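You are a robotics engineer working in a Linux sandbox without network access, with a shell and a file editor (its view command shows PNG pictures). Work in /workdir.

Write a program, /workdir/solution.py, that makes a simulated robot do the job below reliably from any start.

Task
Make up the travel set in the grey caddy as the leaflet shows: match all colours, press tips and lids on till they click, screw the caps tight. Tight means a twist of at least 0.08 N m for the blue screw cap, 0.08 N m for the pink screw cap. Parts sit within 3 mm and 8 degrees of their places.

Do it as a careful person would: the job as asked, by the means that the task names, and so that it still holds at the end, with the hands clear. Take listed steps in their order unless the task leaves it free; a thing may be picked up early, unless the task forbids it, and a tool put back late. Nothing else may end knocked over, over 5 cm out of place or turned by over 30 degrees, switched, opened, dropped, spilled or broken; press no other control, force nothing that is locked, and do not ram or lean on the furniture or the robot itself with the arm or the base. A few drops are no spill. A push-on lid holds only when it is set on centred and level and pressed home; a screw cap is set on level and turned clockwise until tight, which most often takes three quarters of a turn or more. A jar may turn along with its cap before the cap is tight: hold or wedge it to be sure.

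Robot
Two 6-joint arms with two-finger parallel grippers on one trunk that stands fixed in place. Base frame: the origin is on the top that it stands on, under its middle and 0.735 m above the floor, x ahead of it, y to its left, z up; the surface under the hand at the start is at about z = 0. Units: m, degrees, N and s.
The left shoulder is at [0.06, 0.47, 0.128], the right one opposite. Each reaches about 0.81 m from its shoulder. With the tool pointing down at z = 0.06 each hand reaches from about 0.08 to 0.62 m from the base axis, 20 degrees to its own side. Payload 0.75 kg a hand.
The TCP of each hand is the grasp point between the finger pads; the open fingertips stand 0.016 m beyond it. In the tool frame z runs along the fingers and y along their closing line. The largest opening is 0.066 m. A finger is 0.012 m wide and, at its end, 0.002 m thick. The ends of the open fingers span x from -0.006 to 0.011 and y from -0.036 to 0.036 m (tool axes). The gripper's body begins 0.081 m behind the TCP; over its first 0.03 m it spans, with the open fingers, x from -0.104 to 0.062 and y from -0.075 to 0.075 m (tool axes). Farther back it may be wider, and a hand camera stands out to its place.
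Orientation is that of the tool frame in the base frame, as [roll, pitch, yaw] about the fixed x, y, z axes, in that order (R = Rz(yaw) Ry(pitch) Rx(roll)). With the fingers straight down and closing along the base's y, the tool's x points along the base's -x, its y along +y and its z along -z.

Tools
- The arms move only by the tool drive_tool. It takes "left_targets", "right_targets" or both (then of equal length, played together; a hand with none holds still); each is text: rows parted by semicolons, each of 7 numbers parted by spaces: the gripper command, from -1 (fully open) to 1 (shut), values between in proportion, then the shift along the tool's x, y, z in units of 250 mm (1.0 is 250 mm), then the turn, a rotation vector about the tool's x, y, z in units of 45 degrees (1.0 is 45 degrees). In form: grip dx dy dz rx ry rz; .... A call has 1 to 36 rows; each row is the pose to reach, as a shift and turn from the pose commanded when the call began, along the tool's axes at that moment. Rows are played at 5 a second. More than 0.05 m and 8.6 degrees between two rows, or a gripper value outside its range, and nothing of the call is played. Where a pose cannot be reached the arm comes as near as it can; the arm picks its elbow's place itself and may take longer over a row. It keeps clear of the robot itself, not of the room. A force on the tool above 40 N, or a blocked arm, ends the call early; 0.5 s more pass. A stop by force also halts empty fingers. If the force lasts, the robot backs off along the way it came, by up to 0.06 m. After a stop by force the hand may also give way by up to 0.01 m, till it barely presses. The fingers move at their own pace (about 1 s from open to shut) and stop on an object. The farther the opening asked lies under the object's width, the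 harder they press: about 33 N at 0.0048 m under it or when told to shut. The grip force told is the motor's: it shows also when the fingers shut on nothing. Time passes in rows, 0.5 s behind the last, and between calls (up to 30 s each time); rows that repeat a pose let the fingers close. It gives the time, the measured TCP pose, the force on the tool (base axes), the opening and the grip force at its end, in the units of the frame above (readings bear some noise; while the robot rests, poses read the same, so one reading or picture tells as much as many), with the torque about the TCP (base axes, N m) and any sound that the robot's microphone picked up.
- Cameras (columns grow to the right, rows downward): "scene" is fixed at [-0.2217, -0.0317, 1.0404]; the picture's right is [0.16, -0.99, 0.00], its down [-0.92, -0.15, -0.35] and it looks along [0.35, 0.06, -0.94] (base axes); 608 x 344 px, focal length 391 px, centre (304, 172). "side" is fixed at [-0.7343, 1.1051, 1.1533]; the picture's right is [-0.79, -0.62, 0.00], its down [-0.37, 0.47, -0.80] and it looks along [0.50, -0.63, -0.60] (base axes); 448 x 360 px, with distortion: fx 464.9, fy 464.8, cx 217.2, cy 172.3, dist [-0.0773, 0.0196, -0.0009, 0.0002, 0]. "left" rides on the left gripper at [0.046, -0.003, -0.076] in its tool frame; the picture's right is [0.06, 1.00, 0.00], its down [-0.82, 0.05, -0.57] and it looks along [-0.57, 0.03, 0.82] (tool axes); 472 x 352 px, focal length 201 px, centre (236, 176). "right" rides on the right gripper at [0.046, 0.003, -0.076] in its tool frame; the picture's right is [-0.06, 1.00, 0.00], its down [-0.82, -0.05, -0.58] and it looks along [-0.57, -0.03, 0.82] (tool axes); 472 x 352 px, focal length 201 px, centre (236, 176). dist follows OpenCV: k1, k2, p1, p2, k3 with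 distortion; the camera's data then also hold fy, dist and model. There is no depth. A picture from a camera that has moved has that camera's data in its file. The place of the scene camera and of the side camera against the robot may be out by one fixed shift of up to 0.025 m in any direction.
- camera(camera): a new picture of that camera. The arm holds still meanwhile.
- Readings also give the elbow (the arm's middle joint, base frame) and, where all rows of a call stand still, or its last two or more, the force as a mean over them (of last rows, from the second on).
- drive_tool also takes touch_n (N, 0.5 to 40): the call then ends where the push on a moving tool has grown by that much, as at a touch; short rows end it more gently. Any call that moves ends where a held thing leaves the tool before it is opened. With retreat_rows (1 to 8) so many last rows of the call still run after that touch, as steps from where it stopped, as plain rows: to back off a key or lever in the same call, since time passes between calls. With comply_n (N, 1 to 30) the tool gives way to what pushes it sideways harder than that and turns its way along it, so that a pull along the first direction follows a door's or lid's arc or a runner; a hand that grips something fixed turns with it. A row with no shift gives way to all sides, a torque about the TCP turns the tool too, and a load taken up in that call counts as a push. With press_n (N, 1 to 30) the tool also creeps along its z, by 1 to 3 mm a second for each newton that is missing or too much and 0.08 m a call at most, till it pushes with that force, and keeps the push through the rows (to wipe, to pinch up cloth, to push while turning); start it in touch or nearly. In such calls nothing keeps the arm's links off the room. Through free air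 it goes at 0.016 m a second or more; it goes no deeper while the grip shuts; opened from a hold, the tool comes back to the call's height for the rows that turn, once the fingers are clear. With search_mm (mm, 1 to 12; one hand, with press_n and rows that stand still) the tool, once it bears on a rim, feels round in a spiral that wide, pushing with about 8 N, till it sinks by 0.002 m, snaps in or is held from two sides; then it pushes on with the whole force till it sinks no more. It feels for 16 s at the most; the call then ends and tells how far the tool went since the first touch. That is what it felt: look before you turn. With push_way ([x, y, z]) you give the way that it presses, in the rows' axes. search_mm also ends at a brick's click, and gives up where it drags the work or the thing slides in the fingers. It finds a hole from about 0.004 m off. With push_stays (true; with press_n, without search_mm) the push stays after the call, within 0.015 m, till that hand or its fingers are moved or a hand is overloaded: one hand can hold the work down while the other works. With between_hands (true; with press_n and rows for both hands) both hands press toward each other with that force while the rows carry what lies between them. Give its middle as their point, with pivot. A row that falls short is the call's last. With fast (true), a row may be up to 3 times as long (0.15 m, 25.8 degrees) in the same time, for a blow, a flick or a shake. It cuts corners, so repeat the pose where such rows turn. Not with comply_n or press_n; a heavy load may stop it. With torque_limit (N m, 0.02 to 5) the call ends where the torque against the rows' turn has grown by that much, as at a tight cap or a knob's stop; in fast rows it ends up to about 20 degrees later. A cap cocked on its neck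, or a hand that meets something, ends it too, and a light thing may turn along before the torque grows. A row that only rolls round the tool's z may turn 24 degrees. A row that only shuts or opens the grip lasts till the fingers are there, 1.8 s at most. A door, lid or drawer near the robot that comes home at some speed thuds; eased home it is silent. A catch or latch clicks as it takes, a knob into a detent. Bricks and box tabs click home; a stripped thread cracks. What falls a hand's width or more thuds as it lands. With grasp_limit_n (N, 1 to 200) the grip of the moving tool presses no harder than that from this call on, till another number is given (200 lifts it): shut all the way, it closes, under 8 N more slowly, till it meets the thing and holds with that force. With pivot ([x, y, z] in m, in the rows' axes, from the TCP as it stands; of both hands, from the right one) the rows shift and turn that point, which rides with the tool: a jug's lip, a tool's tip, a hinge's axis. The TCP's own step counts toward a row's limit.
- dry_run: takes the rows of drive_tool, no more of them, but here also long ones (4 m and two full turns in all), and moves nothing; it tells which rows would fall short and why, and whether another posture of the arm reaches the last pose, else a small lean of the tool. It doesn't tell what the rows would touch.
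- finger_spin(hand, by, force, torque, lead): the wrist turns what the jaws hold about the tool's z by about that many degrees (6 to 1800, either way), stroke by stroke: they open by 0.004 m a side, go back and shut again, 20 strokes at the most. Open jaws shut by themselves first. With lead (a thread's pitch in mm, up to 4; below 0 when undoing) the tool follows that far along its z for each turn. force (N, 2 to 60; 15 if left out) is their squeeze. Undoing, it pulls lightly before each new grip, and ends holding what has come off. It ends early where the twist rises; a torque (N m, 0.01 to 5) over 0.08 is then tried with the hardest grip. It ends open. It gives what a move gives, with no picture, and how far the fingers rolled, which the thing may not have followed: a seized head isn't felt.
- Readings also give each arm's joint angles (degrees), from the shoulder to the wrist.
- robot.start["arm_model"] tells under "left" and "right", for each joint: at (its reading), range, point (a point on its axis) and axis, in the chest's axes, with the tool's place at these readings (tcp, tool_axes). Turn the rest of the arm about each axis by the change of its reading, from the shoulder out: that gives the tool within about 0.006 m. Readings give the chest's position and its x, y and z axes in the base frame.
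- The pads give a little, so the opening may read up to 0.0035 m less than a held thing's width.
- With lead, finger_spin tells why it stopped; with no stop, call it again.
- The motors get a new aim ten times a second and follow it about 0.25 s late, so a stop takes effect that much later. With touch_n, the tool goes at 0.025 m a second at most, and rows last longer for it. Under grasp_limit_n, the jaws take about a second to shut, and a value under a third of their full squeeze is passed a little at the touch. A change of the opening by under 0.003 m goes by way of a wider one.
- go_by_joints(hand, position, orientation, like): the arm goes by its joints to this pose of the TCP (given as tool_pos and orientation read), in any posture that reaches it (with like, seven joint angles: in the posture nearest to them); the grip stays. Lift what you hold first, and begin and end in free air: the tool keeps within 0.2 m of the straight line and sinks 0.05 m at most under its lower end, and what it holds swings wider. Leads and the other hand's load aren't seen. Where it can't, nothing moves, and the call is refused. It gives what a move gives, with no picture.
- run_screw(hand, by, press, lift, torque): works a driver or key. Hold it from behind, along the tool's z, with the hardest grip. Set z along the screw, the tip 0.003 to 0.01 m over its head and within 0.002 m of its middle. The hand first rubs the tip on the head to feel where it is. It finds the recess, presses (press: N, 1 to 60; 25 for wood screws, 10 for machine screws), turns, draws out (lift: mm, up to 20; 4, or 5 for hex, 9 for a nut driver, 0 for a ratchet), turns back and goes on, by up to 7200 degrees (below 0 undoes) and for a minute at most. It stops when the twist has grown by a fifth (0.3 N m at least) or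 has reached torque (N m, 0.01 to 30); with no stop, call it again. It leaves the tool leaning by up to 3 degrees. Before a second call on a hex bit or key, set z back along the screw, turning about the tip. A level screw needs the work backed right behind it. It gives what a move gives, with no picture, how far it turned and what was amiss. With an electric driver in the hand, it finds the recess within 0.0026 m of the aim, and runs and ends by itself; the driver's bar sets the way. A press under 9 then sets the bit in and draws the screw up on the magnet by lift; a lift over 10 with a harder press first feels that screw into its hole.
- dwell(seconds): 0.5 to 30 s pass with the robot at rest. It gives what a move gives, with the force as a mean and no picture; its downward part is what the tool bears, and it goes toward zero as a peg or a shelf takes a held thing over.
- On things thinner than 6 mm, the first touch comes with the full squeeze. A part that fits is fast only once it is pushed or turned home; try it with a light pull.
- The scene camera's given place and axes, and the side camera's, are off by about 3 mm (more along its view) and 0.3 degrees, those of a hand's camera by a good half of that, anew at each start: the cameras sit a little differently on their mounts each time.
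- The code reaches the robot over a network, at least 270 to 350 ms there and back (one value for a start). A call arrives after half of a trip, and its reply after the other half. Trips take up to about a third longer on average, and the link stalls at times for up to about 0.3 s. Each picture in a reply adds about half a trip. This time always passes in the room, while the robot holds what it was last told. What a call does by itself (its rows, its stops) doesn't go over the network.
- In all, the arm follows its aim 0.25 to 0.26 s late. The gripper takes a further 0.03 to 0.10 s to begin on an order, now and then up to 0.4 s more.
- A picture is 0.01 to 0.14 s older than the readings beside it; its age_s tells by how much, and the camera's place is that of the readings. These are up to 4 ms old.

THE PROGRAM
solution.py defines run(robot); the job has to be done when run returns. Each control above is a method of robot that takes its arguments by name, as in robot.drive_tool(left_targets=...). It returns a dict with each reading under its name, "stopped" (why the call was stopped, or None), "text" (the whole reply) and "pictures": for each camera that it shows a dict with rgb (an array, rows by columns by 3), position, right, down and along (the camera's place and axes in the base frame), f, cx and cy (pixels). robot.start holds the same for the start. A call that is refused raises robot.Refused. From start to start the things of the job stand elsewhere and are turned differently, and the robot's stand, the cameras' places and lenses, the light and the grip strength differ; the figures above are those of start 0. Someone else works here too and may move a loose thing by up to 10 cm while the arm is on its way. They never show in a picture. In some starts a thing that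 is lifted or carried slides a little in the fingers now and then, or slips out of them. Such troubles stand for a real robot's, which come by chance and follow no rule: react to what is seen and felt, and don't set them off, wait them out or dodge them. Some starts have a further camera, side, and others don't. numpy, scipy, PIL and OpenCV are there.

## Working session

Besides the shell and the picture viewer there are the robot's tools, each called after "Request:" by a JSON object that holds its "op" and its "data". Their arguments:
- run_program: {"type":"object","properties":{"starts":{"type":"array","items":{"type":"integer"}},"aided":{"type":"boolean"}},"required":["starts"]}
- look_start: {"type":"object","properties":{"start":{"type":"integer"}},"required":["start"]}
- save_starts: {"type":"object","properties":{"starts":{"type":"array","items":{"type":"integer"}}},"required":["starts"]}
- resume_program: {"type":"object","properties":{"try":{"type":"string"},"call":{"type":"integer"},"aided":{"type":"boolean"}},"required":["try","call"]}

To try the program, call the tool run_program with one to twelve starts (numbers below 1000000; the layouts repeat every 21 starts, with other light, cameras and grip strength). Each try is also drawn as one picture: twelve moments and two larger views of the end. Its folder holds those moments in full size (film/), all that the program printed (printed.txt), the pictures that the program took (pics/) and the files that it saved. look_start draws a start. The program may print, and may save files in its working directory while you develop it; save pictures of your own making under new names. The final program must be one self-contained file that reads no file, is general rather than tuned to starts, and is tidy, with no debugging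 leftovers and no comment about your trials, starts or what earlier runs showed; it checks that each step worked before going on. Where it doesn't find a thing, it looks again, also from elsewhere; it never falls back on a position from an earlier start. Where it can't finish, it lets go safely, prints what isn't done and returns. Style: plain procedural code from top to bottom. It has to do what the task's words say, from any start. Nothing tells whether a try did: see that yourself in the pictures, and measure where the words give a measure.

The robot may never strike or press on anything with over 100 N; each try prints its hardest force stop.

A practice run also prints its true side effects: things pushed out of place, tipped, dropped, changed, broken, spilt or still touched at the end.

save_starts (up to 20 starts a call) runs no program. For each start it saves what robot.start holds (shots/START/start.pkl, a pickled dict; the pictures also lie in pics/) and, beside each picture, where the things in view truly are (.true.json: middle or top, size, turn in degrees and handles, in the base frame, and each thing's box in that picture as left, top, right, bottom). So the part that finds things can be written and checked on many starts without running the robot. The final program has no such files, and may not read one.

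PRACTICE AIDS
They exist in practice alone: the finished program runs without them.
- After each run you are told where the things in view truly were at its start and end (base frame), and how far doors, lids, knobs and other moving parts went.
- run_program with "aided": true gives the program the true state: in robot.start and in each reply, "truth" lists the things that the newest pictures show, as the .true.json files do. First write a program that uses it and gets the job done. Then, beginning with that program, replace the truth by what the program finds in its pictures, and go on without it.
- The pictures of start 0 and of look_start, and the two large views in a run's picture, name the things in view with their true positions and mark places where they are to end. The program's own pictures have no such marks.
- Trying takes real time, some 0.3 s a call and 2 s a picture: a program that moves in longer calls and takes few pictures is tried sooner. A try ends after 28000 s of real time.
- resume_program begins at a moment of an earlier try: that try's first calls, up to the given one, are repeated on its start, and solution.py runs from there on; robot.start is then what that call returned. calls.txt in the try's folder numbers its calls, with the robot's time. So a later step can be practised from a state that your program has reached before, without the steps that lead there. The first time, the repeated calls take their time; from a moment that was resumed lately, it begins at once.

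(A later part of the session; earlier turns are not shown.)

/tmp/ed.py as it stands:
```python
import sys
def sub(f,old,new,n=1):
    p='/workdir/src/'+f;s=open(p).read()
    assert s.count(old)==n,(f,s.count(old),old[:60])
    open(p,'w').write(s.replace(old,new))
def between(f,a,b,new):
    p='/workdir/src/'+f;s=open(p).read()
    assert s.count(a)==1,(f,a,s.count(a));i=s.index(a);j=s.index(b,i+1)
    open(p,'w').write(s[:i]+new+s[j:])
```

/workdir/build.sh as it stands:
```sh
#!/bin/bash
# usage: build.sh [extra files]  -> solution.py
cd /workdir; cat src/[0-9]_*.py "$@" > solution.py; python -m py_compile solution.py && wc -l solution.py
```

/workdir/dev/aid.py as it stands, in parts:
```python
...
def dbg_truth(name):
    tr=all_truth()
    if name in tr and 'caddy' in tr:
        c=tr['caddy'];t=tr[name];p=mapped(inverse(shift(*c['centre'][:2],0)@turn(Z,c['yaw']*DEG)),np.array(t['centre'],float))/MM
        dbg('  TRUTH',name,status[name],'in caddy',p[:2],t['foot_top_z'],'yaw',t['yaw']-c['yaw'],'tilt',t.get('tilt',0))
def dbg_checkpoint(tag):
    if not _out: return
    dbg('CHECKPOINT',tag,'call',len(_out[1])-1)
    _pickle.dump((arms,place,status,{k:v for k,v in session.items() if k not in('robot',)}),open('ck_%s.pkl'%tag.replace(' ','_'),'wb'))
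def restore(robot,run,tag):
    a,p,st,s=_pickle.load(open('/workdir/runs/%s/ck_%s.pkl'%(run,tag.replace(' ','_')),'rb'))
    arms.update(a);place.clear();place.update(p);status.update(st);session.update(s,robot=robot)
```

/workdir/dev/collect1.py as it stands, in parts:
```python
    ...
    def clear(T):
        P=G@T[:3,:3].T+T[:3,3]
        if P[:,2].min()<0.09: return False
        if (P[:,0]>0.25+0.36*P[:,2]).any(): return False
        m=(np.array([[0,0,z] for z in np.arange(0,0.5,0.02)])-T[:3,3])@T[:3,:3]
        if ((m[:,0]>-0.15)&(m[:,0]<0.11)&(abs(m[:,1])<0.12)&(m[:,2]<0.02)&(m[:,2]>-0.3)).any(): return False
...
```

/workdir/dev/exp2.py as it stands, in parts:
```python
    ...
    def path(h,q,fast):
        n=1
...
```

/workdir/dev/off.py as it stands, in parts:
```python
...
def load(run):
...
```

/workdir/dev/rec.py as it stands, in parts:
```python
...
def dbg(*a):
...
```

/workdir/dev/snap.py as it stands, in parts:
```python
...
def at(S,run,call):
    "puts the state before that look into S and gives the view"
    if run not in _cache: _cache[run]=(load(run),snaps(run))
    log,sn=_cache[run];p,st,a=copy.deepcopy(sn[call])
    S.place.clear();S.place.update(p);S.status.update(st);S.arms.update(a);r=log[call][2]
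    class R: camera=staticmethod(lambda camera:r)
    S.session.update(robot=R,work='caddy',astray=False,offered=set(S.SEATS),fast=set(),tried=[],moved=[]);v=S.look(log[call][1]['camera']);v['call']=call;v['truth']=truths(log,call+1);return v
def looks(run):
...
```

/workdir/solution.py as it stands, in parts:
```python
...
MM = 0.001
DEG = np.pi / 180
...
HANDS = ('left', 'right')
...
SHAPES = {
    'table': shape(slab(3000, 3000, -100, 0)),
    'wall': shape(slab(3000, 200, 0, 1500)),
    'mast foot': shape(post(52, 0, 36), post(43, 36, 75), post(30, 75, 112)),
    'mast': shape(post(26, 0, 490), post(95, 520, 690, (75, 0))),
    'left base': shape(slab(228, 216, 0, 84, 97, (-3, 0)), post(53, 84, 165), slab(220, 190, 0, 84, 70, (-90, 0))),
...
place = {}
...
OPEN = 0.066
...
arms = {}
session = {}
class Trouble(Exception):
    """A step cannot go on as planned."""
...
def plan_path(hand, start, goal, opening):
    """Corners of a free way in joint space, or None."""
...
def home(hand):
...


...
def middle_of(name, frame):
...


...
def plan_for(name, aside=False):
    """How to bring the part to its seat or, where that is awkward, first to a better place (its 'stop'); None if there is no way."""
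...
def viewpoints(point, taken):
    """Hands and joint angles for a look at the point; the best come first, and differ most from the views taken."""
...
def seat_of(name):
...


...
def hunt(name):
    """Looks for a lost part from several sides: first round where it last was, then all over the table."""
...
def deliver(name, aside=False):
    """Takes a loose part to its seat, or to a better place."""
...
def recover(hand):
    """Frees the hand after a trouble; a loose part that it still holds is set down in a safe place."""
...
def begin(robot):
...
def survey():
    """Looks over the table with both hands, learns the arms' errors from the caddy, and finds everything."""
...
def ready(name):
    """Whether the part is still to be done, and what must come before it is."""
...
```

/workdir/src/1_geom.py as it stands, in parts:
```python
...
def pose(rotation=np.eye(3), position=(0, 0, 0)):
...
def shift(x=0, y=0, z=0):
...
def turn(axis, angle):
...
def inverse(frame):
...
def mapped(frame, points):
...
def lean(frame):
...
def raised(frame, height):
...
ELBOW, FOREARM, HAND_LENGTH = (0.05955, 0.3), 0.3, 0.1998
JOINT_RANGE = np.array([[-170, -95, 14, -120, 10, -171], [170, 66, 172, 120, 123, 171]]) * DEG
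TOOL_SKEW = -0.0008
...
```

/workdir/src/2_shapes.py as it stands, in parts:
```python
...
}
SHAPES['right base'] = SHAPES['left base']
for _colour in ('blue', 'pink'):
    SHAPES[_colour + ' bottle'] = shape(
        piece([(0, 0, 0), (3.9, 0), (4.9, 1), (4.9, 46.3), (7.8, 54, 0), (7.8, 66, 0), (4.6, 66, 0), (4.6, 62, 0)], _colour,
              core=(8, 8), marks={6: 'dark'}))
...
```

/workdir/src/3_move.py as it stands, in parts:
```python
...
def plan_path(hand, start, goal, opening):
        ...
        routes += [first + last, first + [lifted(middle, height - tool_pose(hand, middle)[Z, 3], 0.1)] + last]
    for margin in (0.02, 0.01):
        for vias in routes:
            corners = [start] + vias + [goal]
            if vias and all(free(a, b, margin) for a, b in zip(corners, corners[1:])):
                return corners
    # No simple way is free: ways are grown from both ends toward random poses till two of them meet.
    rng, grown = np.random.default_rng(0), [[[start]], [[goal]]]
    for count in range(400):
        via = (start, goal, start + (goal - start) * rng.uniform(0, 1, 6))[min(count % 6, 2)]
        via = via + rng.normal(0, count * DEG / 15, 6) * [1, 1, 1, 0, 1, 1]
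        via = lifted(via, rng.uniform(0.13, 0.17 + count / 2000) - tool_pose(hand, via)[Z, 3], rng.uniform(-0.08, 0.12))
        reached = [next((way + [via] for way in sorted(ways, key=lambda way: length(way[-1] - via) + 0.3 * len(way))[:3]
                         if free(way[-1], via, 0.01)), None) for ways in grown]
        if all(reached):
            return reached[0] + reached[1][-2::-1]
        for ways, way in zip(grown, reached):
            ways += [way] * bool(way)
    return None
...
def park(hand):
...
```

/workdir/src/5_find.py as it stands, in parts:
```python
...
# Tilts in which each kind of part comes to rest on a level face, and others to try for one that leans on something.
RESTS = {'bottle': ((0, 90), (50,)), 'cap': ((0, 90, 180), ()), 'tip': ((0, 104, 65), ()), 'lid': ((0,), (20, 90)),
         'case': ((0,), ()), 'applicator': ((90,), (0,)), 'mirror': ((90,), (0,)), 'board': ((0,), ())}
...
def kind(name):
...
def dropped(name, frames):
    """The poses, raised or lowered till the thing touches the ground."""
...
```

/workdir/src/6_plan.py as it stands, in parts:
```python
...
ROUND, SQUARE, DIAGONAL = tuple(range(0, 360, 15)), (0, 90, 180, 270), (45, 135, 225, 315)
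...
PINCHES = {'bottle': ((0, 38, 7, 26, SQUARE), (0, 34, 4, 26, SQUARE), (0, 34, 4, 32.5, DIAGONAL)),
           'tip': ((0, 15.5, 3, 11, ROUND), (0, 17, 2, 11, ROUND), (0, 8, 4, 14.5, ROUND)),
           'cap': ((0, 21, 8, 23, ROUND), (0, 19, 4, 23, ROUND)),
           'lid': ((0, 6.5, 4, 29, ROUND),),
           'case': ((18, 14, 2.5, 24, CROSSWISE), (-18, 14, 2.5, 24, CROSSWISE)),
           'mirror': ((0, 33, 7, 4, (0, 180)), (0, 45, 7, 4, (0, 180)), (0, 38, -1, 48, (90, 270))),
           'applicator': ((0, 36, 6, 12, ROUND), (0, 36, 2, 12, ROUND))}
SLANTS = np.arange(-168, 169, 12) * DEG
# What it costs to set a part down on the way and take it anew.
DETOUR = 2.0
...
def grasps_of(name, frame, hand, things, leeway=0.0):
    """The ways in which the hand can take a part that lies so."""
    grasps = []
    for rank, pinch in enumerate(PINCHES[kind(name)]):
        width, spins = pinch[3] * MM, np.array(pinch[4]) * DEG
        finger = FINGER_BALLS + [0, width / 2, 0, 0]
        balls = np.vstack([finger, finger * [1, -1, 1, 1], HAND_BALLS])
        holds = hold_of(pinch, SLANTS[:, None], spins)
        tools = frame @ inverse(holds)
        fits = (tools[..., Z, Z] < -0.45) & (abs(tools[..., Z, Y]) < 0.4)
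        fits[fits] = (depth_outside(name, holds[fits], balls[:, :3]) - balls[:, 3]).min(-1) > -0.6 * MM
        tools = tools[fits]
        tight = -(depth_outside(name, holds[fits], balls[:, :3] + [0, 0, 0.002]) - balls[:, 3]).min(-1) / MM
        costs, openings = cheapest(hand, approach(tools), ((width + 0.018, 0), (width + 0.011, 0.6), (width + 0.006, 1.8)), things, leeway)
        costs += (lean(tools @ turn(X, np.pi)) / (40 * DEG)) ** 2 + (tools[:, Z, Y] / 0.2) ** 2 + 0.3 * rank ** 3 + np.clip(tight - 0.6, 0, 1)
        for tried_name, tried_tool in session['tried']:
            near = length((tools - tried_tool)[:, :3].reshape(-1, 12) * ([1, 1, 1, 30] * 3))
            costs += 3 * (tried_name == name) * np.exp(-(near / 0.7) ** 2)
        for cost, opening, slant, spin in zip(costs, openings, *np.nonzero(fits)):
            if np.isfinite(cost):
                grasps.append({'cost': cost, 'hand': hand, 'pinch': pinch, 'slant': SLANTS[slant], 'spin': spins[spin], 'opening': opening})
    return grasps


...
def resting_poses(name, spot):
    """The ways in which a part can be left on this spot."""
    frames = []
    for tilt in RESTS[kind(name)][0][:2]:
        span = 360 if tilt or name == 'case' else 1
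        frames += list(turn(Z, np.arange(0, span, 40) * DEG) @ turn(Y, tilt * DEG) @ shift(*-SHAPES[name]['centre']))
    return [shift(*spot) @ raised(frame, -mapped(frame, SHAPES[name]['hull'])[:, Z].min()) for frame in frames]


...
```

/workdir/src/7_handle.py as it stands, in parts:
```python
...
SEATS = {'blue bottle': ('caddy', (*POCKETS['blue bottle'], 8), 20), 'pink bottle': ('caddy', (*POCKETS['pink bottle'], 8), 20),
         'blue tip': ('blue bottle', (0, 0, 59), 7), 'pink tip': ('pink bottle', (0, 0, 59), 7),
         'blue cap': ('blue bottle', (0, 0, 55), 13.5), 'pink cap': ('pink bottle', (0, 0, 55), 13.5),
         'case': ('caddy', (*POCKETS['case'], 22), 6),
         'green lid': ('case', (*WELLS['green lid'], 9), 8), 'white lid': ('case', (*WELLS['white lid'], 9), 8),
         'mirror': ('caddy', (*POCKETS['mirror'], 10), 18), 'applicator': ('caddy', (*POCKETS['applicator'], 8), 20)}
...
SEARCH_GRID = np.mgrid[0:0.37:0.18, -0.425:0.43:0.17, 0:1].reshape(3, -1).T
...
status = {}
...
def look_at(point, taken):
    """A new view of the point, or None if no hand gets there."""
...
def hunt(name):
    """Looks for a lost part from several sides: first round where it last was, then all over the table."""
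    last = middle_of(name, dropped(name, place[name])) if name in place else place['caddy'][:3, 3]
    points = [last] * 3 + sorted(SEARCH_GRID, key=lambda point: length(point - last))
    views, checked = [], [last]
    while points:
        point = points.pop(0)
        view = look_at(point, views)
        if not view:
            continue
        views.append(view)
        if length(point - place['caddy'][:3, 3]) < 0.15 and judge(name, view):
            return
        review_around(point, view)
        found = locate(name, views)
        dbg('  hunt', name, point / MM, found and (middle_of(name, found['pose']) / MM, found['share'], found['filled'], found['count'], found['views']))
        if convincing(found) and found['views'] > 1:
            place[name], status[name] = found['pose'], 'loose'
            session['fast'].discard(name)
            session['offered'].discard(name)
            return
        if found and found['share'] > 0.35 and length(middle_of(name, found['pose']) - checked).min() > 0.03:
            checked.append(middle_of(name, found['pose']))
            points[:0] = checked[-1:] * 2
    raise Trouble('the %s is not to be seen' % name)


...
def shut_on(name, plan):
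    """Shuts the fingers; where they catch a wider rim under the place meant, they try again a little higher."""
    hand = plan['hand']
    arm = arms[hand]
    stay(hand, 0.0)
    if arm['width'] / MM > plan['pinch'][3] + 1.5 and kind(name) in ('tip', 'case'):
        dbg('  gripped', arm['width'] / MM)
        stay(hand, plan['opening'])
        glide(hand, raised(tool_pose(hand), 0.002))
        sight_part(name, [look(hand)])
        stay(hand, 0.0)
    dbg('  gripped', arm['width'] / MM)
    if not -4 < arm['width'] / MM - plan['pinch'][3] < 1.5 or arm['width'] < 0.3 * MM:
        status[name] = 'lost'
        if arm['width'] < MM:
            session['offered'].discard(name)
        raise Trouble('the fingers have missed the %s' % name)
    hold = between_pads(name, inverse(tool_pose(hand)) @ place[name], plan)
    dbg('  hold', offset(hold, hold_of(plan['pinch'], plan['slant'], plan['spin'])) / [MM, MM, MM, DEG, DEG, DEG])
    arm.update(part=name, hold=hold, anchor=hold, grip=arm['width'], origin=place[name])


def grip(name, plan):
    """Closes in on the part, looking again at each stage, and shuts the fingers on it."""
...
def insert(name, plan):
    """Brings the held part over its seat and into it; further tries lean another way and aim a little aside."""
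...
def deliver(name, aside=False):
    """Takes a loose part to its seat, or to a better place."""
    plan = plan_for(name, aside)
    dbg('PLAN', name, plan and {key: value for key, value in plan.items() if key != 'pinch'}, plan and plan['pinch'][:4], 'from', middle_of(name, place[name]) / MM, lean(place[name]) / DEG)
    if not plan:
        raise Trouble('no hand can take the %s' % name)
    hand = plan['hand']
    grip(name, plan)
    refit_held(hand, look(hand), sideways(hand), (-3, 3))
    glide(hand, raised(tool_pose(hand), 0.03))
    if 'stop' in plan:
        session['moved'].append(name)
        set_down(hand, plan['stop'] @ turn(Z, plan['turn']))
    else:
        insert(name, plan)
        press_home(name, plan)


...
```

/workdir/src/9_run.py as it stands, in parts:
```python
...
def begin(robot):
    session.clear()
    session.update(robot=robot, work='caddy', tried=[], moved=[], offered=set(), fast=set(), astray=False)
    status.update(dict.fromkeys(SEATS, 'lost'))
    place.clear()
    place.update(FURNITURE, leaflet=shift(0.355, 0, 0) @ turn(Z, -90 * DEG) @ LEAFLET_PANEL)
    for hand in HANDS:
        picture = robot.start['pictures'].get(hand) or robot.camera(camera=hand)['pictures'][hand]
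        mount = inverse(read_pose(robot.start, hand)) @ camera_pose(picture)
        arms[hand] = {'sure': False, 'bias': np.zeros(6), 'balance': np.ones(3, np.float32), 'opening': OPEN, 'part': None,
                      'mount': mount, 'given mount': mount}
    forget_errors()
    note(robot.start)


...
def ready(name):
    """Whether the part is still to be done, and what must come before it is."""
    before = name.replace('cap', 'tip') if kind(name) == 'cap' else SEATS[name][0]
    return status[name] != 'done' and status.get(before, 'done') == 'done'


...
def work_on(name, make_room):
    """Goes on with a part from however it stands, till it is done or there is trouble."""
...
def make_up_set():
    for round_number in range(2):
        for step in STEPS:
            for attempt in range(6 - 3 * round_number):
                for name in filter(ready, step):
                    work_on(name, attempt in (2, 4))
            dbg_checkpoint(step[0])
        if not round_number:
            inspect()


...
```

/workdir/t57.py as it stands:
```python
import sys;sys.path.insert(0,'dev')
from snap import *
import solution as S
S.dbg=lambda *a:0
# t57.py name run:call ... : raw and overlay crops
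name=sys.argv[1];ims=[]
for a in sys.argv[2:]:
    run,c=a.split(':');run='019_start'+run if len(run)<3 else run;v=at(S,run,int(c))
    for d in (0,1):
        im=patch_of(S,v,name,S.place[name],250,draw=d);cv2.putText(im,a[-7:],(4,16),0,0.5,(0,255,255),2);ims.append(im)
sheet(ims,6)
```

```bash
cd /workdir && cat > /tmp/e5.py <<'E'
import sys;sys.path.insert(0,'/tmp')
from ed import *
sub('9_run.py',"offered=set(), fast=set(), astray=False)","offered=set(), fast=set(), astray=False,\n                   vain={name: [] for name in SEATS})")
sub('9_run.py','''    """Whether the part is still to be done, and what must come before it is."""''','''    """Whether the part is still to be done and not given up for lost, and what must come before it is done."""''')
sub('9_run.py',"return status[name] != 'done' and status.get(before, 'done') == 'done'","return status[name] != 'done' and len(session['vain'][name]) < 3 and status.get(before, 'done') == 'done'")
sub('9_run.py',"""            for attempt in range(6 - 3 * round_number):
                for name in filter(ready, step):
                    work_on(name, attempt in (2, 4))""","""            for attempt in range(10 - 6 * round_number):
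                for name in filter(ready, step):
                    work_on(name, attempt in (2, 4, 7))""")
sub('7_handle.py',"""        point = points.pop(0)
        view = look_at(point, views)""","""        point = points.pop(0)
        view = look_at(point, sum(session['vain'][name], views))""")
sub('7_handle.py',"""    raise Trouble('the %s is not to be seen' % name)""","""    session['vain'][name].append([{'camera': view['camera']} for view in views])
    raise Trouble('the %s is not to be seen' % name)""")
sub('7_handle.py',"""    if not plan:
        raise Trouble('no hand can take""","""    if not plan:
        status[name] = 'lost'
        raise Trouble('no hand can take""")
E
python /tmp/e5.py; sed -i "s/tried=\[\],moved=\[\])/tried=[],moved=[],vain={n:[] for n in S.SEATS})/" dev/snap.py; sed -i "s/session.update(s,robot=robot)/session.update(vain={n:[] for n in SEATS});session.update(s,robot=robot)/" dev/aid.py; ./build.sh dev/rec.py dev/aid.py; export OMP_NUM_THREADS=1 OPENBLAS_NUM_THREADS=1; cat > t88.py <<'E'
import sys,time;sys.path.insert(0,'dev')
from snap import *
import solution as S
from solution import *
S.dbg=lambda *a:0
np.set_printoptions(precision=1,suppress=True)
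run='023_start13';v=at(S,run,922);rng=np.random.default_rng(int(sys.argv[1]))
t0=time.time();p=plan_path('right',arms['right']['q'],home('right'),OPEN);print(p and np.array(p)/DEG,time.time()-t0)
for h in HANDS: arms[h]['q']=home(h)
Q={h:[home(h)] for h in HANDS}
for pt in SEARCH_GRID:
    o=viewpoints(pt,[])
    for k in rng.choice(len(o),min(len(o),4),replace=False): Q[o[k][0]].append(o[k][1])
res=[]
for h in HANDS:
    for _ in range(40):
        a,b=rng.choice(len(Q[h]),2,replace=False);b=0 if _%2 else b
        t0=time.time();p=plan_path(h,Q[h][a],Q[h][b],OPEN);res.append((len(p) if p else 0,time.time()-t0))
        if not p or len(p)>5: print(h,Q[h][a]/DEG,Q[h][b]/DEG,res[-1])
res=np.array(res);print(np.bincount(res[:,0].astype(int)),res[:,1].max())
v=at(S,run,99);status['blue bottle']='loose';print({k:v for k,v in plan_for('blue bottle').items()})
v=at(S,run,474);v=at(S,run,470);print(middle_of('applicator',place['applicator'])/MM,plan_for('applicator'))
E
python t88.py 0 & python t88.py 1 > /tmp/o2; wait; head -20 /tmp/o2
```

```text
2374 solution.py
[[159.9  -8.3 126.2   1.9  97.9 139.8]
 [ 62.1 -15.8 123.3   2.1  91.6  40.3]
 [ 75.5  -4.5 115.3   2.5  94.7  53.8]
 [ 17.2 -26.2 121.    2.6  86.4   1.5]] 0.9135773181915283
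[ 0  0 28 47  4  1] 0.8009796142578125
{'cost': np.float64(8.637319058508611), 'hand': 'left', 'pinch': (0, 34, 4, 32.5, (45, 135, 225, 315)), 'slant': np.float64(1.2566370614359172), 'spin': np.float64(5.497787143782138), 'opening': np.float64(0.0505), 'release': np.float64(0.0375), 'turn': np.float64(-4.7123879803846895)}
[381.6 419.2   3.1] {'cost': np.float64(4.356851079949941), 'hand': 'left', 'pinch': (0, 36, 2, 12, (0, 15, 30, 45, 60, 75, 90, 105, 120, 135, 150, 165, 180, 195, 210, 225, 240, 255, 270, 285, 300, 315, 330, 345)), 'slant': np.float64(0.8377580409572782), 'spin': np.float64(0.0), 'opening': np.float64(0.03), 'release': np.float64(0.022), 'turn': np.float64(6.021386919380436)}
[[159.9  -8.3 126.2   1.9  97.9 139.8]
 [ 62.1 -15.8 123.3   2.1  91.6  40.3]
 [ 75.5  -4.5 115.3   2.5  94.7  53.8]
 [ 17.2 -26.2 121.    2.6  86.4   1.5]] 0.9130203723907471
right [-164.5  -31.1  141.7   -3.1   94.7   80.7] [ 34.6  -2.4 115.9  16.7  88.4 -54.4] (0, 41.9036602973938)
right [ 72.1   1.4 114.9 -36.3  53.2  43.2] [-164.5  -31.1  141.7   -3.1   94.7   80.7] (0, 49.74387836456299)
right [ 94.   45.5  41.7 -22.3  95.7  96.5] [162.6 -22.1 138.8 -26.6  84.9  91. ] (6, 4.135644435882568)
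right [-164.5  -31.1  141.7   -3.1   94.7   80.7] [  6.7   7.8 106.6  37.9  76.7 113.4] (0, 42.66891288757324)
[ 3  0 35 36  3  2  1] 49.74387836456299
{'cost': np.float64(8.637319058508611), 'hand': 'left', 'pinch': (0, 34, 4, 32.5, (45, 135, 225, 315)), 'slant': np.float64(1.2566370614359172), 'spin': np.float64(5.497787143782138), 'opening': np.float64(0.0505), 'release': np.float64(0.0375), 'turn': np.float64(-4.7123879803846895)}
[381.6 419.2   3.1] {'cost': np.float64(4.356851079949941), 'hand': 'left', 'pinch': (0, 36, 2, 12, (0, 15, 30, 45, 60, 75, 90, 105, 120, 135, 150, 165, 180, 195, 210, 225, 240, 255, 270, 285, 300, 315, 330, 345)), 'slant': np.float64(0.8377580409572782), 'spin': np.float64(0.0), 'opening': np.float64(0.03), 'release': np.float64(0.022), 'turn': np.float64(6.021386919380436)}
```

```bash
cd /workdir && cat > /tmp/e6.py <<'E'
import sys;sys.path.insert(0,'/tmp')
from ed import *
sub('1_geom.py',"JOINT_RANGE = np.array([[-170,","JOINT_RANGE = np.array([[-100,")
sub('3_move.py',"for count in range(400):","for count in range(240):")
sub('3_move.py',"count * DEG / 15","count * DEG / 10")
sub('5_find.py',"'lid': ((0,), (20, 90)),","'lid': ((0, 90, 180), (20,)),")
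sub('6_plan.py',"'lid': ((0, 6.5, 4, 29, ROUND),),","'lid': ((0, 6.5, 4, 29, ROUND), (0, 5.5, 1.5, 29, ROUND)),")
E
python /tmp/e6.py; cat > dev/x_flip.py <<'E'


def lay(name, tilt):
    "practice only: leaves the part in another rest pose"
    global resting_poses
    keep = resting_poses
    def only(name, spot):
        frames = turn(Z, np.arange(0, 360 if tilt % 180 else 1, 40) * DEG) @ turn(X if name == 'mirror' else Y, tilt * DEG) @ shift(*-SHAPES[name]['centre'])
        return [shift(*spot) @ raised(frame, -mapped(frame, SHAPES[name]['hull'])[:, Z].min()) for frame in frames]
    resting_poses = only
    session['work'] = name
    try:
        for _ in range(2):
            try:
                if status[name] == 'lost': hunt(name)
                deliver(name, aside=True); break
            except Trouble as t:
                dbg('LAY TROUBLE', name, t)
                resting_poses = keep
                for hand in HANDS: recover(hand)
                resting_poses = only
    finally:
        resting_poses = keep
    session['moved'].clear(); session['tried'].clear(); dbg('LAID', name, tilt); dbg_truth(name)


def fake_bottles():
    for name in ('blue bottle', 'pink bottle', 'blue tip', 'pink tip', 'blue cap', 'pink cap'):
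        if name in place:
            SHAPES['real ' + name] = SHAPES[name]; place['real ' + name] = place[name]
        place[name] = seat_of(name); status[name] = 'done'


def experiment(robot):
    begin(robot); survey(); fake_bottles(); dbg_checkpoint('survey')
    for name, tilt in (('mirror', 65), ('applicator', 70)):
        lay(name, tilt); status[name] = 'lost'
        dbg_checkpoint('laid ' + name)
        for attempt in range(4):
            if ready(name): work_on(name, False)
    for attempt in range(3):
        if ready('case'): work_on('case', False)
    for name in ('green lid', 'white lid'):
        lay(name, 90); lay(name, 180)
        views = []
        for _ in range(3):
            views.append(look_at(middle_of(name, place[name]), views)); dbg('FLIPVIEW', name)
    dbg_checkpoint('flipped')
    for name in ('green lid', 'white lid'):
        for attempt in range(3):
            if ready(name): work_on(name, False)
    for hand in HANDS: park(hand)
    print(status)
E
./build.sh dev/rec.py dev/aid.py dev/x_flip.py; export OMP_NUM_THREADS=1 OPENBLAS_NUM_THREADS=1; cat > t89.py <<'E'
import sys,time;sys.path.insert(0,'dev')
from snap import *
import solution as S
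from solution import *
S.dbg=lambda *a:0
np.set_printoptions(precision=1,suppress=True)
def show(p): return p and (round(p['cost'],1),p['hand'],p['pinch'][:4],round(p['slant']/DEG),round(p['spin']/DEG),'stop' in p and (p['stop'][:3,3]/MM,round(lean(p['stop'])/DEG)))
run=sys.argv[1];L=looks(run);v=at(S,run,L[-1])
for h in HANDS: arms[h]['q']=home(h)
for name,tilts in (('mirror',(90,-90)),('green lid',(90,180)),('applicator',(90,))):
  keep=place[name]
  for tilt in tilts:
    for spot,yaw in (((0.25,-0.15),30),((0.3,-0.35),130),((0.26,0.1),250),((0.05,0.2),80)):
        status[name]='loose';place[name]=dropped(name,shift(*spot,0)@turn(Z,yaw*DEG)@turn(X,tilt*DEG)@shift(*-SHAPES[name]['centre']));session['moved']=[]
        out=[];t0=time.time()
        for k in range(4):
            p=plan_for(name);out.append(show(p))
            if not p or 'stop' not in p: break
            place[name]=p['stop']@turn(Z,p['turn']);session['moved'].append(name)
        print(name,tilt,spot,'%.0fs'%(time.time()-t0),*out,sep='  ',flush=True)
  place[name]=keep;status[name]='done'
E
python t89.py 023_start15 & python t89.py 023_start19 > /tmp/o2; wait; cat /tmp/o2
```

```text
2427 solution.py
mirror  90  (0.25, -0.15)  0s  None
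mirror  90  (0.3, -0.35)  1s  None
mirror  90  (0.26, 0.1)  2s  None
mirror  90  (0.05, 0.2)  3s  None
mirror  -90  (0.25, -0.15)  1s  None
mirror  -90  (0.3, -0.35)  1s  None
mirror  -90  (0.26, 0.1)  1s  None
mirror  -90  (0.05, 0.2)  1s  (np.float64(10.4), 'left', (0, 38, -1, 48), -36, 270, False)
green lid  90  (0.25, -0.15)  23s  (np.float64(12.7), 'right', (0, 5.5, 1.5, 29), 108, 0, (array([ 165.4, -222. ,   22.5]), 90))  (np.float64(5.3), 'right', (0, 6.5, 4, 29), 36, 0, False)
green lid  90  (0.3, -0.35)  12s  (np.float64(7.4), 'right', (0, 6.5, 4, 29), 96, 0, (array([ 165.4, -222. ,   22.5]), 90))  (np.float64(5.3), 'right', (0, 6.5, 4, 29), 36, 0, False)
green lid  90  (0.26, 0.1)  29s  (np.float64(6.6), 'left', (0, 5.5, 1.5, 29), -36, 180, (array([  0., 180.,   0.]), 0))  (np.float64(1.2), 'left', (0, 5.5, 1.5, 29), 12, 0, False)
green lid  90  (0.05, 0.2)  14s  (np.float64(6.5), 'left', (0, 5.5, 1.5, 29), -36, 180, (array([  0., 180.,   0.]), 0))  (np.float64(1.2), 'left', (0, 5.5, 1.5, 29), 12, 0, False)
green lid  180  (0.25, -0.15)  13s  (np.float64(14.0), 'right', (0, 5.5, 1.5, 29), 144, 105, (array([ 345.4, -362. ,   14.5]), 90))  (np.float64(6.1), 'right', (0, 5.5, 1.5, 29), -36, 180, False)
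green lid  180  (0.3, -0.35)  8s  (np.float64(10.6), 'right', (0, 5.5, 1.5, 29), 132, 60, (array([ 165.4, -222. ,   22.5]), 90))  (np.float64(5.3), 'right', (0, 6.5, 4, 29), 36, 0, False)
green lid  180  (0.26, 0.1)  19s  (np.float64(18.4), 'left', (0, 5.5, 1.5, 29), 144, 0, (array([315.6, 316.3,  14.5]), 90))  (np.float64(6.7), 'left', (0, 5.5, 1.5, 29), -36, 180, False)
green lid  180  (0.05, 0.2)  22s  (np.float64(11.5), 'right', (0, 5.5, 1.5, 29), -132, 225, (array([ 345.4, -362. ,   14.5]), 90))  (np.float64(6.1), 'right', (0, 5.5, 1.5, 29), -36, 180, False)
applicator  90  (0.25, -0.15)  5s  (np.float64(10.9), 'right', (0, 36, 2, 12), -96, 180, (array([ 175., -246.,   14.]), 90))  (np.float64(2.6), 'right', (0, 36, 2, 12), 60, 0, False)
applicator  90  (0.3, -0.35)  2s  (np.float64(4.9), 'right', (0, 36, 2, 12), 96, 0, (array([ 310., -360.,    6.]), 90))  (np.float64(2.6), 'right', (0, 36, 2, 12), 60, 0, False)
applicator  90  (0.26, 0.1)  6s  (np.float64(7.3), 'right', (0, 36, 2, 12), -84, 165, (array([ 175., -246.,   14.]), 90))  (np.float64(2.6), 'right', (0, 36, 2, 12), 60, 0, False)
applicator  90  (0.05, 0.2)  7s  (np.float64(12.5), 'left', (0, 36, 2, 12), -84, 180, (array([297. , 300.7,   6. ]), 90))  (np.float64(10.1), 'left', (0, 36, 2, 12), -36, 180, False)
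mirror  90  (0.25, -0.15)  3s  (np.float64(12.3), 'right', (0, 38, -1, 48), 48, 270, False)
mirror  90  (0.3, -0.35)  1s  (np.float64(8.3), 'right', (0, 38, -1, 48), 48, 270, False)
mirror  90  (0.26, 0.1)  2s  None
mirror  90  (0.05, 0.2)  3s  None
mirror  -90  (0.25, -0.15)  2s  (np.float64(10.1), 'right', (0, 38, -1, 48), -60, 270, False)
mirror  -90  (0.3, -0.35)  1s  (np.float64(8.3), 'right', (0, 38, -1, 48), 72, 90, False)
mirror  -90  (0.26, 0.1)  2s  None
mirror  -90  (0.05, 0.2)  2s  (np.float64(13.2), 'left', (0, 38, -1, 48), -36, 270, False)
green lid  90  (0.25, -0.15)  25s  (np.float64(6.6), 'right', (0, 5.5, 1.5, 29), 60, 0, False)
green lid  90  (0.3, -0.35)  18s  (np.float64(6.4), 'right', (0, 5.5, 1.5, 29), 48, 0, False)
green lid  90  (0.26, 0.1)  28s  (np.float64(6.5), 'left', (0, 5.5, 1.5, 29), -36, 180, (array([340., 360.,   0.]), 0))  (np.float64(1.2), 'left', (0, 5.5, 1.5, 29), 12, 15, False)
green lid  90  (0.05, 0.2)  11s  (np.float64(6.5), 'left', (0, 5.5, 1.5, 29), -36, 180, (array([340., 360.,   0.]), 0))  (np.float64(1.2), 'left', (0, 5.5, 1.5, 29), 12, 15, False)
green lid  180  (0.25, -0.15)  23s  (np.float64(11.1), 'right', (0, 6.5, 4, 29), 132, 30, (array([ 322.9, -325. ,   14.5]), 90))  (np.float64(6.4), 'right', (0, 5.5, 1.5, 29), 48, 0, False)
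green lid  180  (0.3, -0.35)  17s  (np.float64(11.4), 'right', (0, 5.5, 1.5, 29), 144, 15, (array([ 322.9, -325. ,   14.5]), 90))  (np.float64(6.4), 'right', (0, 5.5, 1.5, 29), 48, 0, False)
green lid  180  (0.26, 0.1)  23s  (np.float64(11.5), 'right', (0, 5.5, 1.5, 29), 144, 315, (array([ 322.9, -325. ,   14.5]), 90))  (np.float64(6.4), 'right', (0, 5.5, 1.5, 29), 48, 0, False)
green lid  180  (0.05, 0.2)  24s  (np.float64(11.4), 'right', (0, 5.5, 1.5, 29), 144, 45, (array([ 322.9, -325. ,   14.5]), 90))  (np.float64(6.4), 'right', (0, 5.5, 1.5, 29), 48, 0, False)
applicator  90  (0.25, -0.15)  3s  (np.float64(10.3), 'right', (0, 36, 2, 12), 72, 0, False)
applicator  90  (0.3, -0.35)  3s  (np.float64(2.6), 'right', (0, 36, 2, 12), 60, 0, False)
applicator  90  (0.26, 0.1)  4s  (np.float64(3.6), 'left', (0, 36, 2, 12), -36, 180, False)
applicator  90  (0.05, 0.2)  4s  (np.float64(6.8), 'left', (0, 36, 2, 12), -84, 180, (array([334.8, 330.5,   6. ]), 90))  (np.float64(4.4), 'left', (0, 36, 2, 12), -36, 180, False)
```

```bash
cd /workdir && export OMP_NUM_THREADS=1 OPENBLAS_NUM_THREADS=1; grep "mirror" runs/023_start15/dbg.txt | cut -c1-120 | head -30; python - <<'E'
import pickle
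log=pickle.load(open('/workdir/runs/023_start15/log.pkl','rb'))[0]
print([t for t in log[0][2]['truth'] if 'mirror' in t['name']])
E
```

```text
[388 606]   review mirror 0.95 43.38 [0.5 0.9 0.0]
[446 686] ==  mirror loose
[446 686] PLAN mirror cost=0.01 hand=right slant=0.00 spin=3.14 opening=0.02 release=0.01 turn=0.00 (0 33 7 4) from [205
[448 690]   review mirror 0.94 41.41 [-0.2 0.0 0.0]
[454 696]   loose mirror 0.85 124.24 [0.4 -0.6 0.2 0.4 -0.4 -0.3] tilt 0.05
[456 698]   loose mirror 0.88 182.91 [0.2 -0.1 0.0 -0.0 -0.2 -0.1] tilt 0.27
[461 704]   loose mirror 0.82 225.85 [0.3 0.0 0.0 -0.0 -0.2 -0.0] tilt 0.47
[463 706]   held mirror 0.86 72.82 [-0.0 0.4 0.0 -0.1 -0.0 0.5]
[466 710]   held mirror 0.83 83.57 [-0.0 0.1 0.0 0.2 0.0 0.5]
[469 714]   held mirror 0.80 80.74 [-0.0 0.1 0.0 0.1 0.0 0.4]
[481 732]   in seat mirror 0.99 27.22 free 27.23 [-0.1 0.1 -0.0 0.4 0.1 0.7] [-0.1 -0.0 -0.4 1.1 -0.5 0.6]
[481 732]   TRUTH mirror done in caddy [52.1 26.8] (0.01 0.07) yaw 0.00 tilt 3
[481 732] CHECKPOINT mirror call 481
[517 783]   in seat mirror 1.00 40.94 free 40.42 [-0.1 -0.2 -0.2 -0.5 0.3 -0.1] [-0.0 -0.3 -0.2 0.4 -0.1 0.1]
[517 783] CHECKPOINT mirror call 517
[{'name': 'pocket mirror', 'centre': [0.206, -0.245, 0.037], 'size': [0.048, 0.004, 0.058], 'yaw': -90.0, 'tilt': 0, 'foot_top_z': [0.008, 0.066]}]
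```

```bash
cd /workdir && export OMP_NUM_THREADS=1 OPENBLAS_NUM_THREADS=1; python t57.py mirror 023_start15:450 023_start15:452 023_start15:479 023_start15:481 023_start15:517 023_start15:388 2>&1 | tail -1; python - <<'E'
import cv2,numpy as np
a=cv2.imread('/workdir/v/a.png');b=cv2.imread('/workdir/runs/023_start10/pics/'+sorted(__import__('os').listdir('/workdir/runs/023_start10/pics'))[1]) if 0 else cv2.imread('/workdir/start0/pics/000_scene.png')
print(a.shape,b.shape)
E
```

```text
KeyError: 479
(250, 1500, 3) (344, 608, 3)
```

View /workdir/v/a.png

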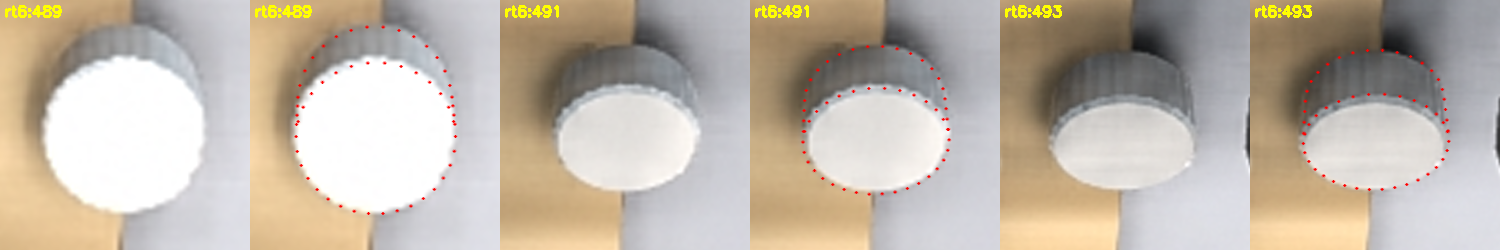

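```bash
cd /workdir && export OMP_NUM_THREADS=1 OPENBLAS_NUM_THREADS=1; python t57.py mirror 023_start15:450 023_start15:452 023_start15:481 023_start15:517 023_start15:388 023_start15:456 2>&1 | tail -1
```

```text
(no output)
```

View /workdir/v/a.png

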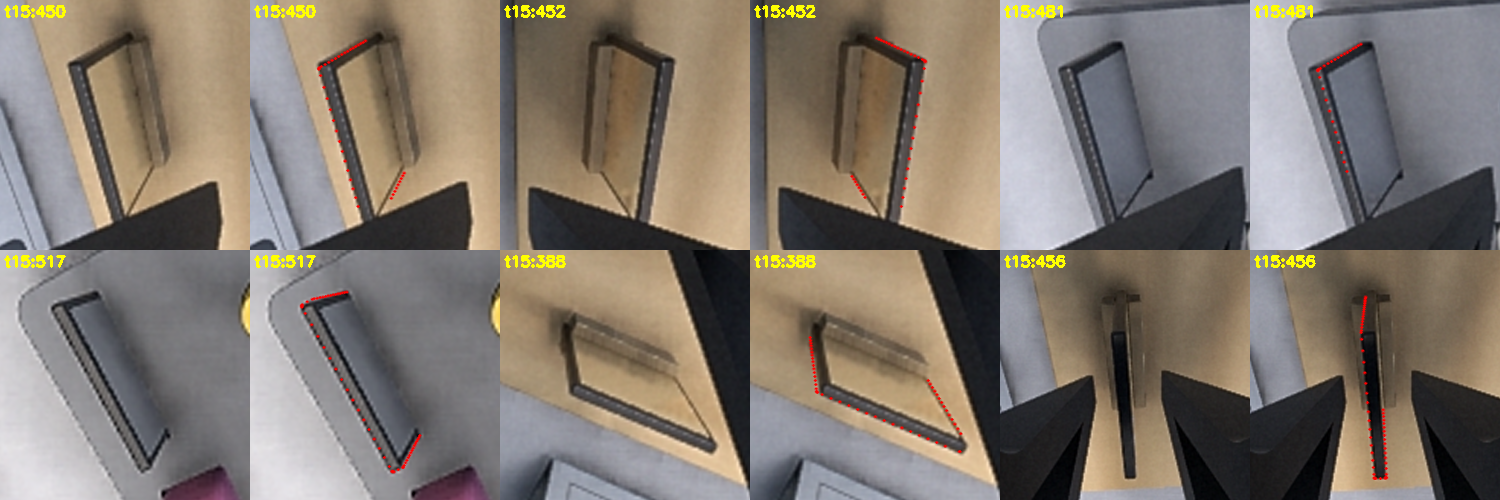

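```bash
cd /workdir && cat > /tmp/e7.py <<'E'
import sys;sys.path.insert(0,'/tmp')
from ed import *
sub('2_shapes.py',"SHAPES['right base'] = SHAPES['left base']\n","""SHAPES['right base'] = SHAPES['left base']
# Only the mirror's frame is dark.
SHAPES['mirror']['skin'] = np.array([spot for spot in SHAPES['mirror']['skin'] if abs(spot[X]) > 0.0215 or abs(spot[Z] - 0.029) > 0.0265])
""")
sub('6_plan.py',"turn(Z, np.arange(0, span, 40) * DEG) @ turn(Y, tilt * DEG)","turn(Z, np.arange(0, span, 40) * DEG) @ turn(X, tilt * DEG)")
sub('6_plan.py',"(0, 38, -1, 48, (90, 270))","(0, 38, -1, 48, (90, 270)), (0, 20, -1, 48, (90, 270))")
E
python /tmp/e7.py; sed -n '/^def best_plan/,/^def free_spots/p' src/6_plan.py | head -5; grep -n "SYMMETRY\|'turn'" src/*.py | cut -c1-170
```

```text
def best_plan(name, grasps, goal, depth, things):
    """The best of the grasps for setting the part down at the goal, coming from depth above it; None if none will do."""
    step = SYMMETRY.get(kind(name), 15) * DEG
    known, best = {}, None
    for grasp in sorted(grasps, key=lambda grasp: grasp['cost']):
src/5_find.py:105:SYMMETRY = {'bottle': 90, 'case': 360, 'mirror': 360}
src/5_find.py:331:    if kind(name) not in SYMMETRY:
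src/6_plan.py:87:    step = SYMMETRY.get(kind(name), 15) * DEG
src/6_plan.py:104:            best = {**grasp, 'cost': cost + extra, 'release': release, 'turn': turned + spin - grasp['spin']}
src/6_plan.py:138:    if kind(name) not in SYMMETRY:
src/7_handle.py:26:    angle, step = heading(inverse(seat_of(name)) @ place[name]), SYMMETRY.get(kind(name), 0) * DEG
src/7_handle.py:389:    return shift(*plan.get('aside', ())) @ seat_of(name) @ shift(z=SEATS[name][2] * MM) @ turn(Z, plan['turn'])
src/7_handle.py:535:            return bear(hand, raised(seat_of(name), 0.005) @ turn(Z, plan['turn']), -2 * UP, 5)
src/7_handle.py:569:        set_down(hand, plan['stop'] @ turn(Z, plan['turn']))
src/7_handle.py:665:    turns = turn(Z, np.arange(0, 360, SYMMETRY.get(kind(name), 30)) * DEG)
```

```bash
cd /workdir && cat > /tmp/e8.py <<'E'
import sys;sys.path.insert(0,'/tmp')
from ed import *
sub('6_plan.py',", (0, 20, -1, 48, (90, 270))","")
sub('1_geom.py','import cv2\n','from itertools import product\n\nimport cv2\n')
sub('6_plan.py',"""# What it costs to set""","""# A mirror that has fallen flat may go in any of these ways round.
MIRROR_TWINS = (shift(z=0.029) @ turn(X, np.array([0, 0, np.pi, np.pi])) @ turn(Z, np.array([0, np.pi, 0, np.pi])) @ shift(z=-0.029))
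# What it costs to set""")
sub('6_plan.py',"""    grasps = []
    for rank, pinch in enumerate(PINCHES[kind(name)]):""","""    grasps, twins = [], MIRROR_TWINS if name == 'mirror' and abs(frame[Z, Z]) < 0.7 else [pose()]
    for twin, (rank, pinch) in product(twins, enumerate(PINCHES[kind(name)])):""")
sub('6_plan.py',"        tools = frame @ inverse(holds)\n","        tools = frame @ twin @ inverse(holds)\n")
sub('6_plan.py',"""'spin': spins[spin], 'opening': opening})""","""'spin': spins[spin],
                               'opening': opening, 'twin': twin})""")
sub('7_handle.py',"""    hand = plan['hand']
    grip(name, plan)
    refit_held""","""    hand, place[name] = plan['hand'], place[name] @ plan['twin']
    grip(name, plan)
    refit_held""")
sub('7_handle.py',"if key != 'pinch'}","if key not in ('pinch', 'twin')}")
sub('6_plan.py',"MIRROR_TWINS = (shift(z=0.029) @ turn(X, np.array([0, 0, np.pi, np.pi])) @ turn(Z, np.array([0, np.pi, 0, np.pi])) @ shift(z=-0.029))","MIRROR_TWINS = shift(z=0.029) @ turn(X, np.pi * np.array([0, 0, 1, 1])) @ turn(Z, np.pi * np.array([0, 1, 0, 1])) @ shift(z=-0.029)")
E
python /tmp/e8.py; sed -i "s/turn(X if name == 'mirror' else Y, tilt \* DEG)/turn(X, tilt * DEG)/" dev/x_flip.py; ./build.sh dev/rec.py dev/aid.py dev/x_flip.py; export OMP_NUM_THREADS=1 OPENBLAS_NUM_THREADS=1; sed -i "s/for name,tilts in .*/for name,tilts in (('mirror',(90,)),):/" t89.py; python t89.py 023_start15 & python t89.py 023_start19 > /tmp/o2; wait; cat /tmp/o2;  python t89.py 023_start16 & python t89.py 023_start18 > /tmp/o2; wait; cat /tmp/o2
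```

```text
2434 solution.py
mirror  90  (0.25, -0.15)  24s  (np.float64(41.3), 'right', (0, 38, -1, 48), -84, 90, (array([ 134.9, -234.5,   10. ]), 90))  (np.float64(38.5), 'right', (0, 38, -1, 48), -96, 90, (array([ 178.6, -197.8,   10. ]), 90))  (np.float64(42.5), 'right', (0, 38, -1, 48), -96, 90, (array([ 178.6, -197.8,   10. ]), 90))  (np.float64(46.5), 'right', (0, 38, -1, 48), -96, 90, (array([ 178.6, -197.8,   10. ]), 90))
mirror  90  (0.3, -0.35)  17s  (np.float64(34.5), 'right', (0, 38, -1, 48), -84, 90, (array([ 134.9, -234.5,   10. ]), 90))  (np.float64(38.5), 'right', (0, 38, -1, 48), -96, 90, (array([ 178.6, -197.8,   10. ]), 90))  (np.float64(42.5), 'right', (0, 38, -1, 48), -96, 90, (array([ 178.6, -197.8,   10. ]), 90))  (np.float64(46.5), 'right', (0, 38, -1, 48), -96, 90, (array([ 178.6, -197.8,   10. ]), 90))
mirror  90  (0.26, 0.1)  5s  (np.float64(9.5), 'left', (0, 38, -1, 48), -36, 270, False)
mirror  90  (0.05, 0.2)  5s  (np.float64(10.4), 'left', (0, 38, -1, 48), -36, 270, False)
mirror  90  (0.25, -0.15)  10s  (np.float64(6.4), 'right', (0, 38, -1, 48), 72, 90, False)
mirror  90  (0.3, -0.35)  6s  (np.float64(6.4), 'right', (0, 38, -1, 48), 72, 90, False)
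mirror  90  (0.26, 0.1)  5s  (np.float64(9.2), 'left', (0, 38, -1, 48), -36, 270, False)
mirror  90  (0.05, 0.2)  18s  (np.float64(34.5), 'left', (0, 38, -1, 48), 84, 270, (array([311.4, 365. ,   2. ]), 90))  (np.float64(38.5), 'left', (0, 38, -1, 48), -96, 90, (array([365.1, 345.5,   2. ]), 90))  (np.float64(42.5), 'left', (0, 38, -1, 48), -96, 90, (array([365.1, 345.5,   2. ]), 90))  (np.float64(46.5), 'left', (0, 38, -1, 48), -96, 90, (array([365.1, 345.5,   2. ]), 90))
mirror  90  (0.25, -0.15)  8s  (np.float64(12.4), 'right', (0, 38, -1, 48), -84, 90, (array([ 368.6, -355. ,    2. ]), 90))  (np.float64(6.2), 'right', (0, 38, -1, 48), 72, 90, False)
mirror  90  (0.3, -0.35)  5s  (np.float64(7.6), 'right', (0, 38, -1, 48), 72, 90, False)
mirror  90  (0.26, 0.1)  4s  (np.float64(7.4), 'left', (0, 38, -1, 48), -36, 270, False)
mirror  90  (0.05, 0.2)  5s  (np.float64(8.1), 'left', (0, 38, -1, 48), -36, 270, False)
mirror  90  (0.25, -0.15)  8s  (np.float64(9.1), 'right', (0, 38, -1, 48), -60, 270, False)
mirror  90  (0.3, -0.35)  4s  (np.float64(10.7), 'right', (0, 38, -1, 48), 72, 90, False)
mirror  90  (0.26, 0.1)  4s  (np.float64(8.7), 'left', (0, 38, -1, 48), -36, 270, False)
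mirror  90  (0.05, 0.2)  20s  (np.float64(34.5), 'left', (0, 38, -1, 48), 84, 270, (array([331.4, 425. ,   2. ]), 90))  (np.float64(38.5), 'left', (0, 38, -1, 48), -96, 90, (array([345.1, 305.5,   2. ]), 90))  (np.float64(42.5), 'left', (0, 38, -1, 48), -96, 90, (array([345.1, 305.5,   2. ]), 90))  (np.float64(46.5), 'left', (0, 38, -1, 48), -96, 90, (array([345.1, 305.5,   2. ]), 90))
```

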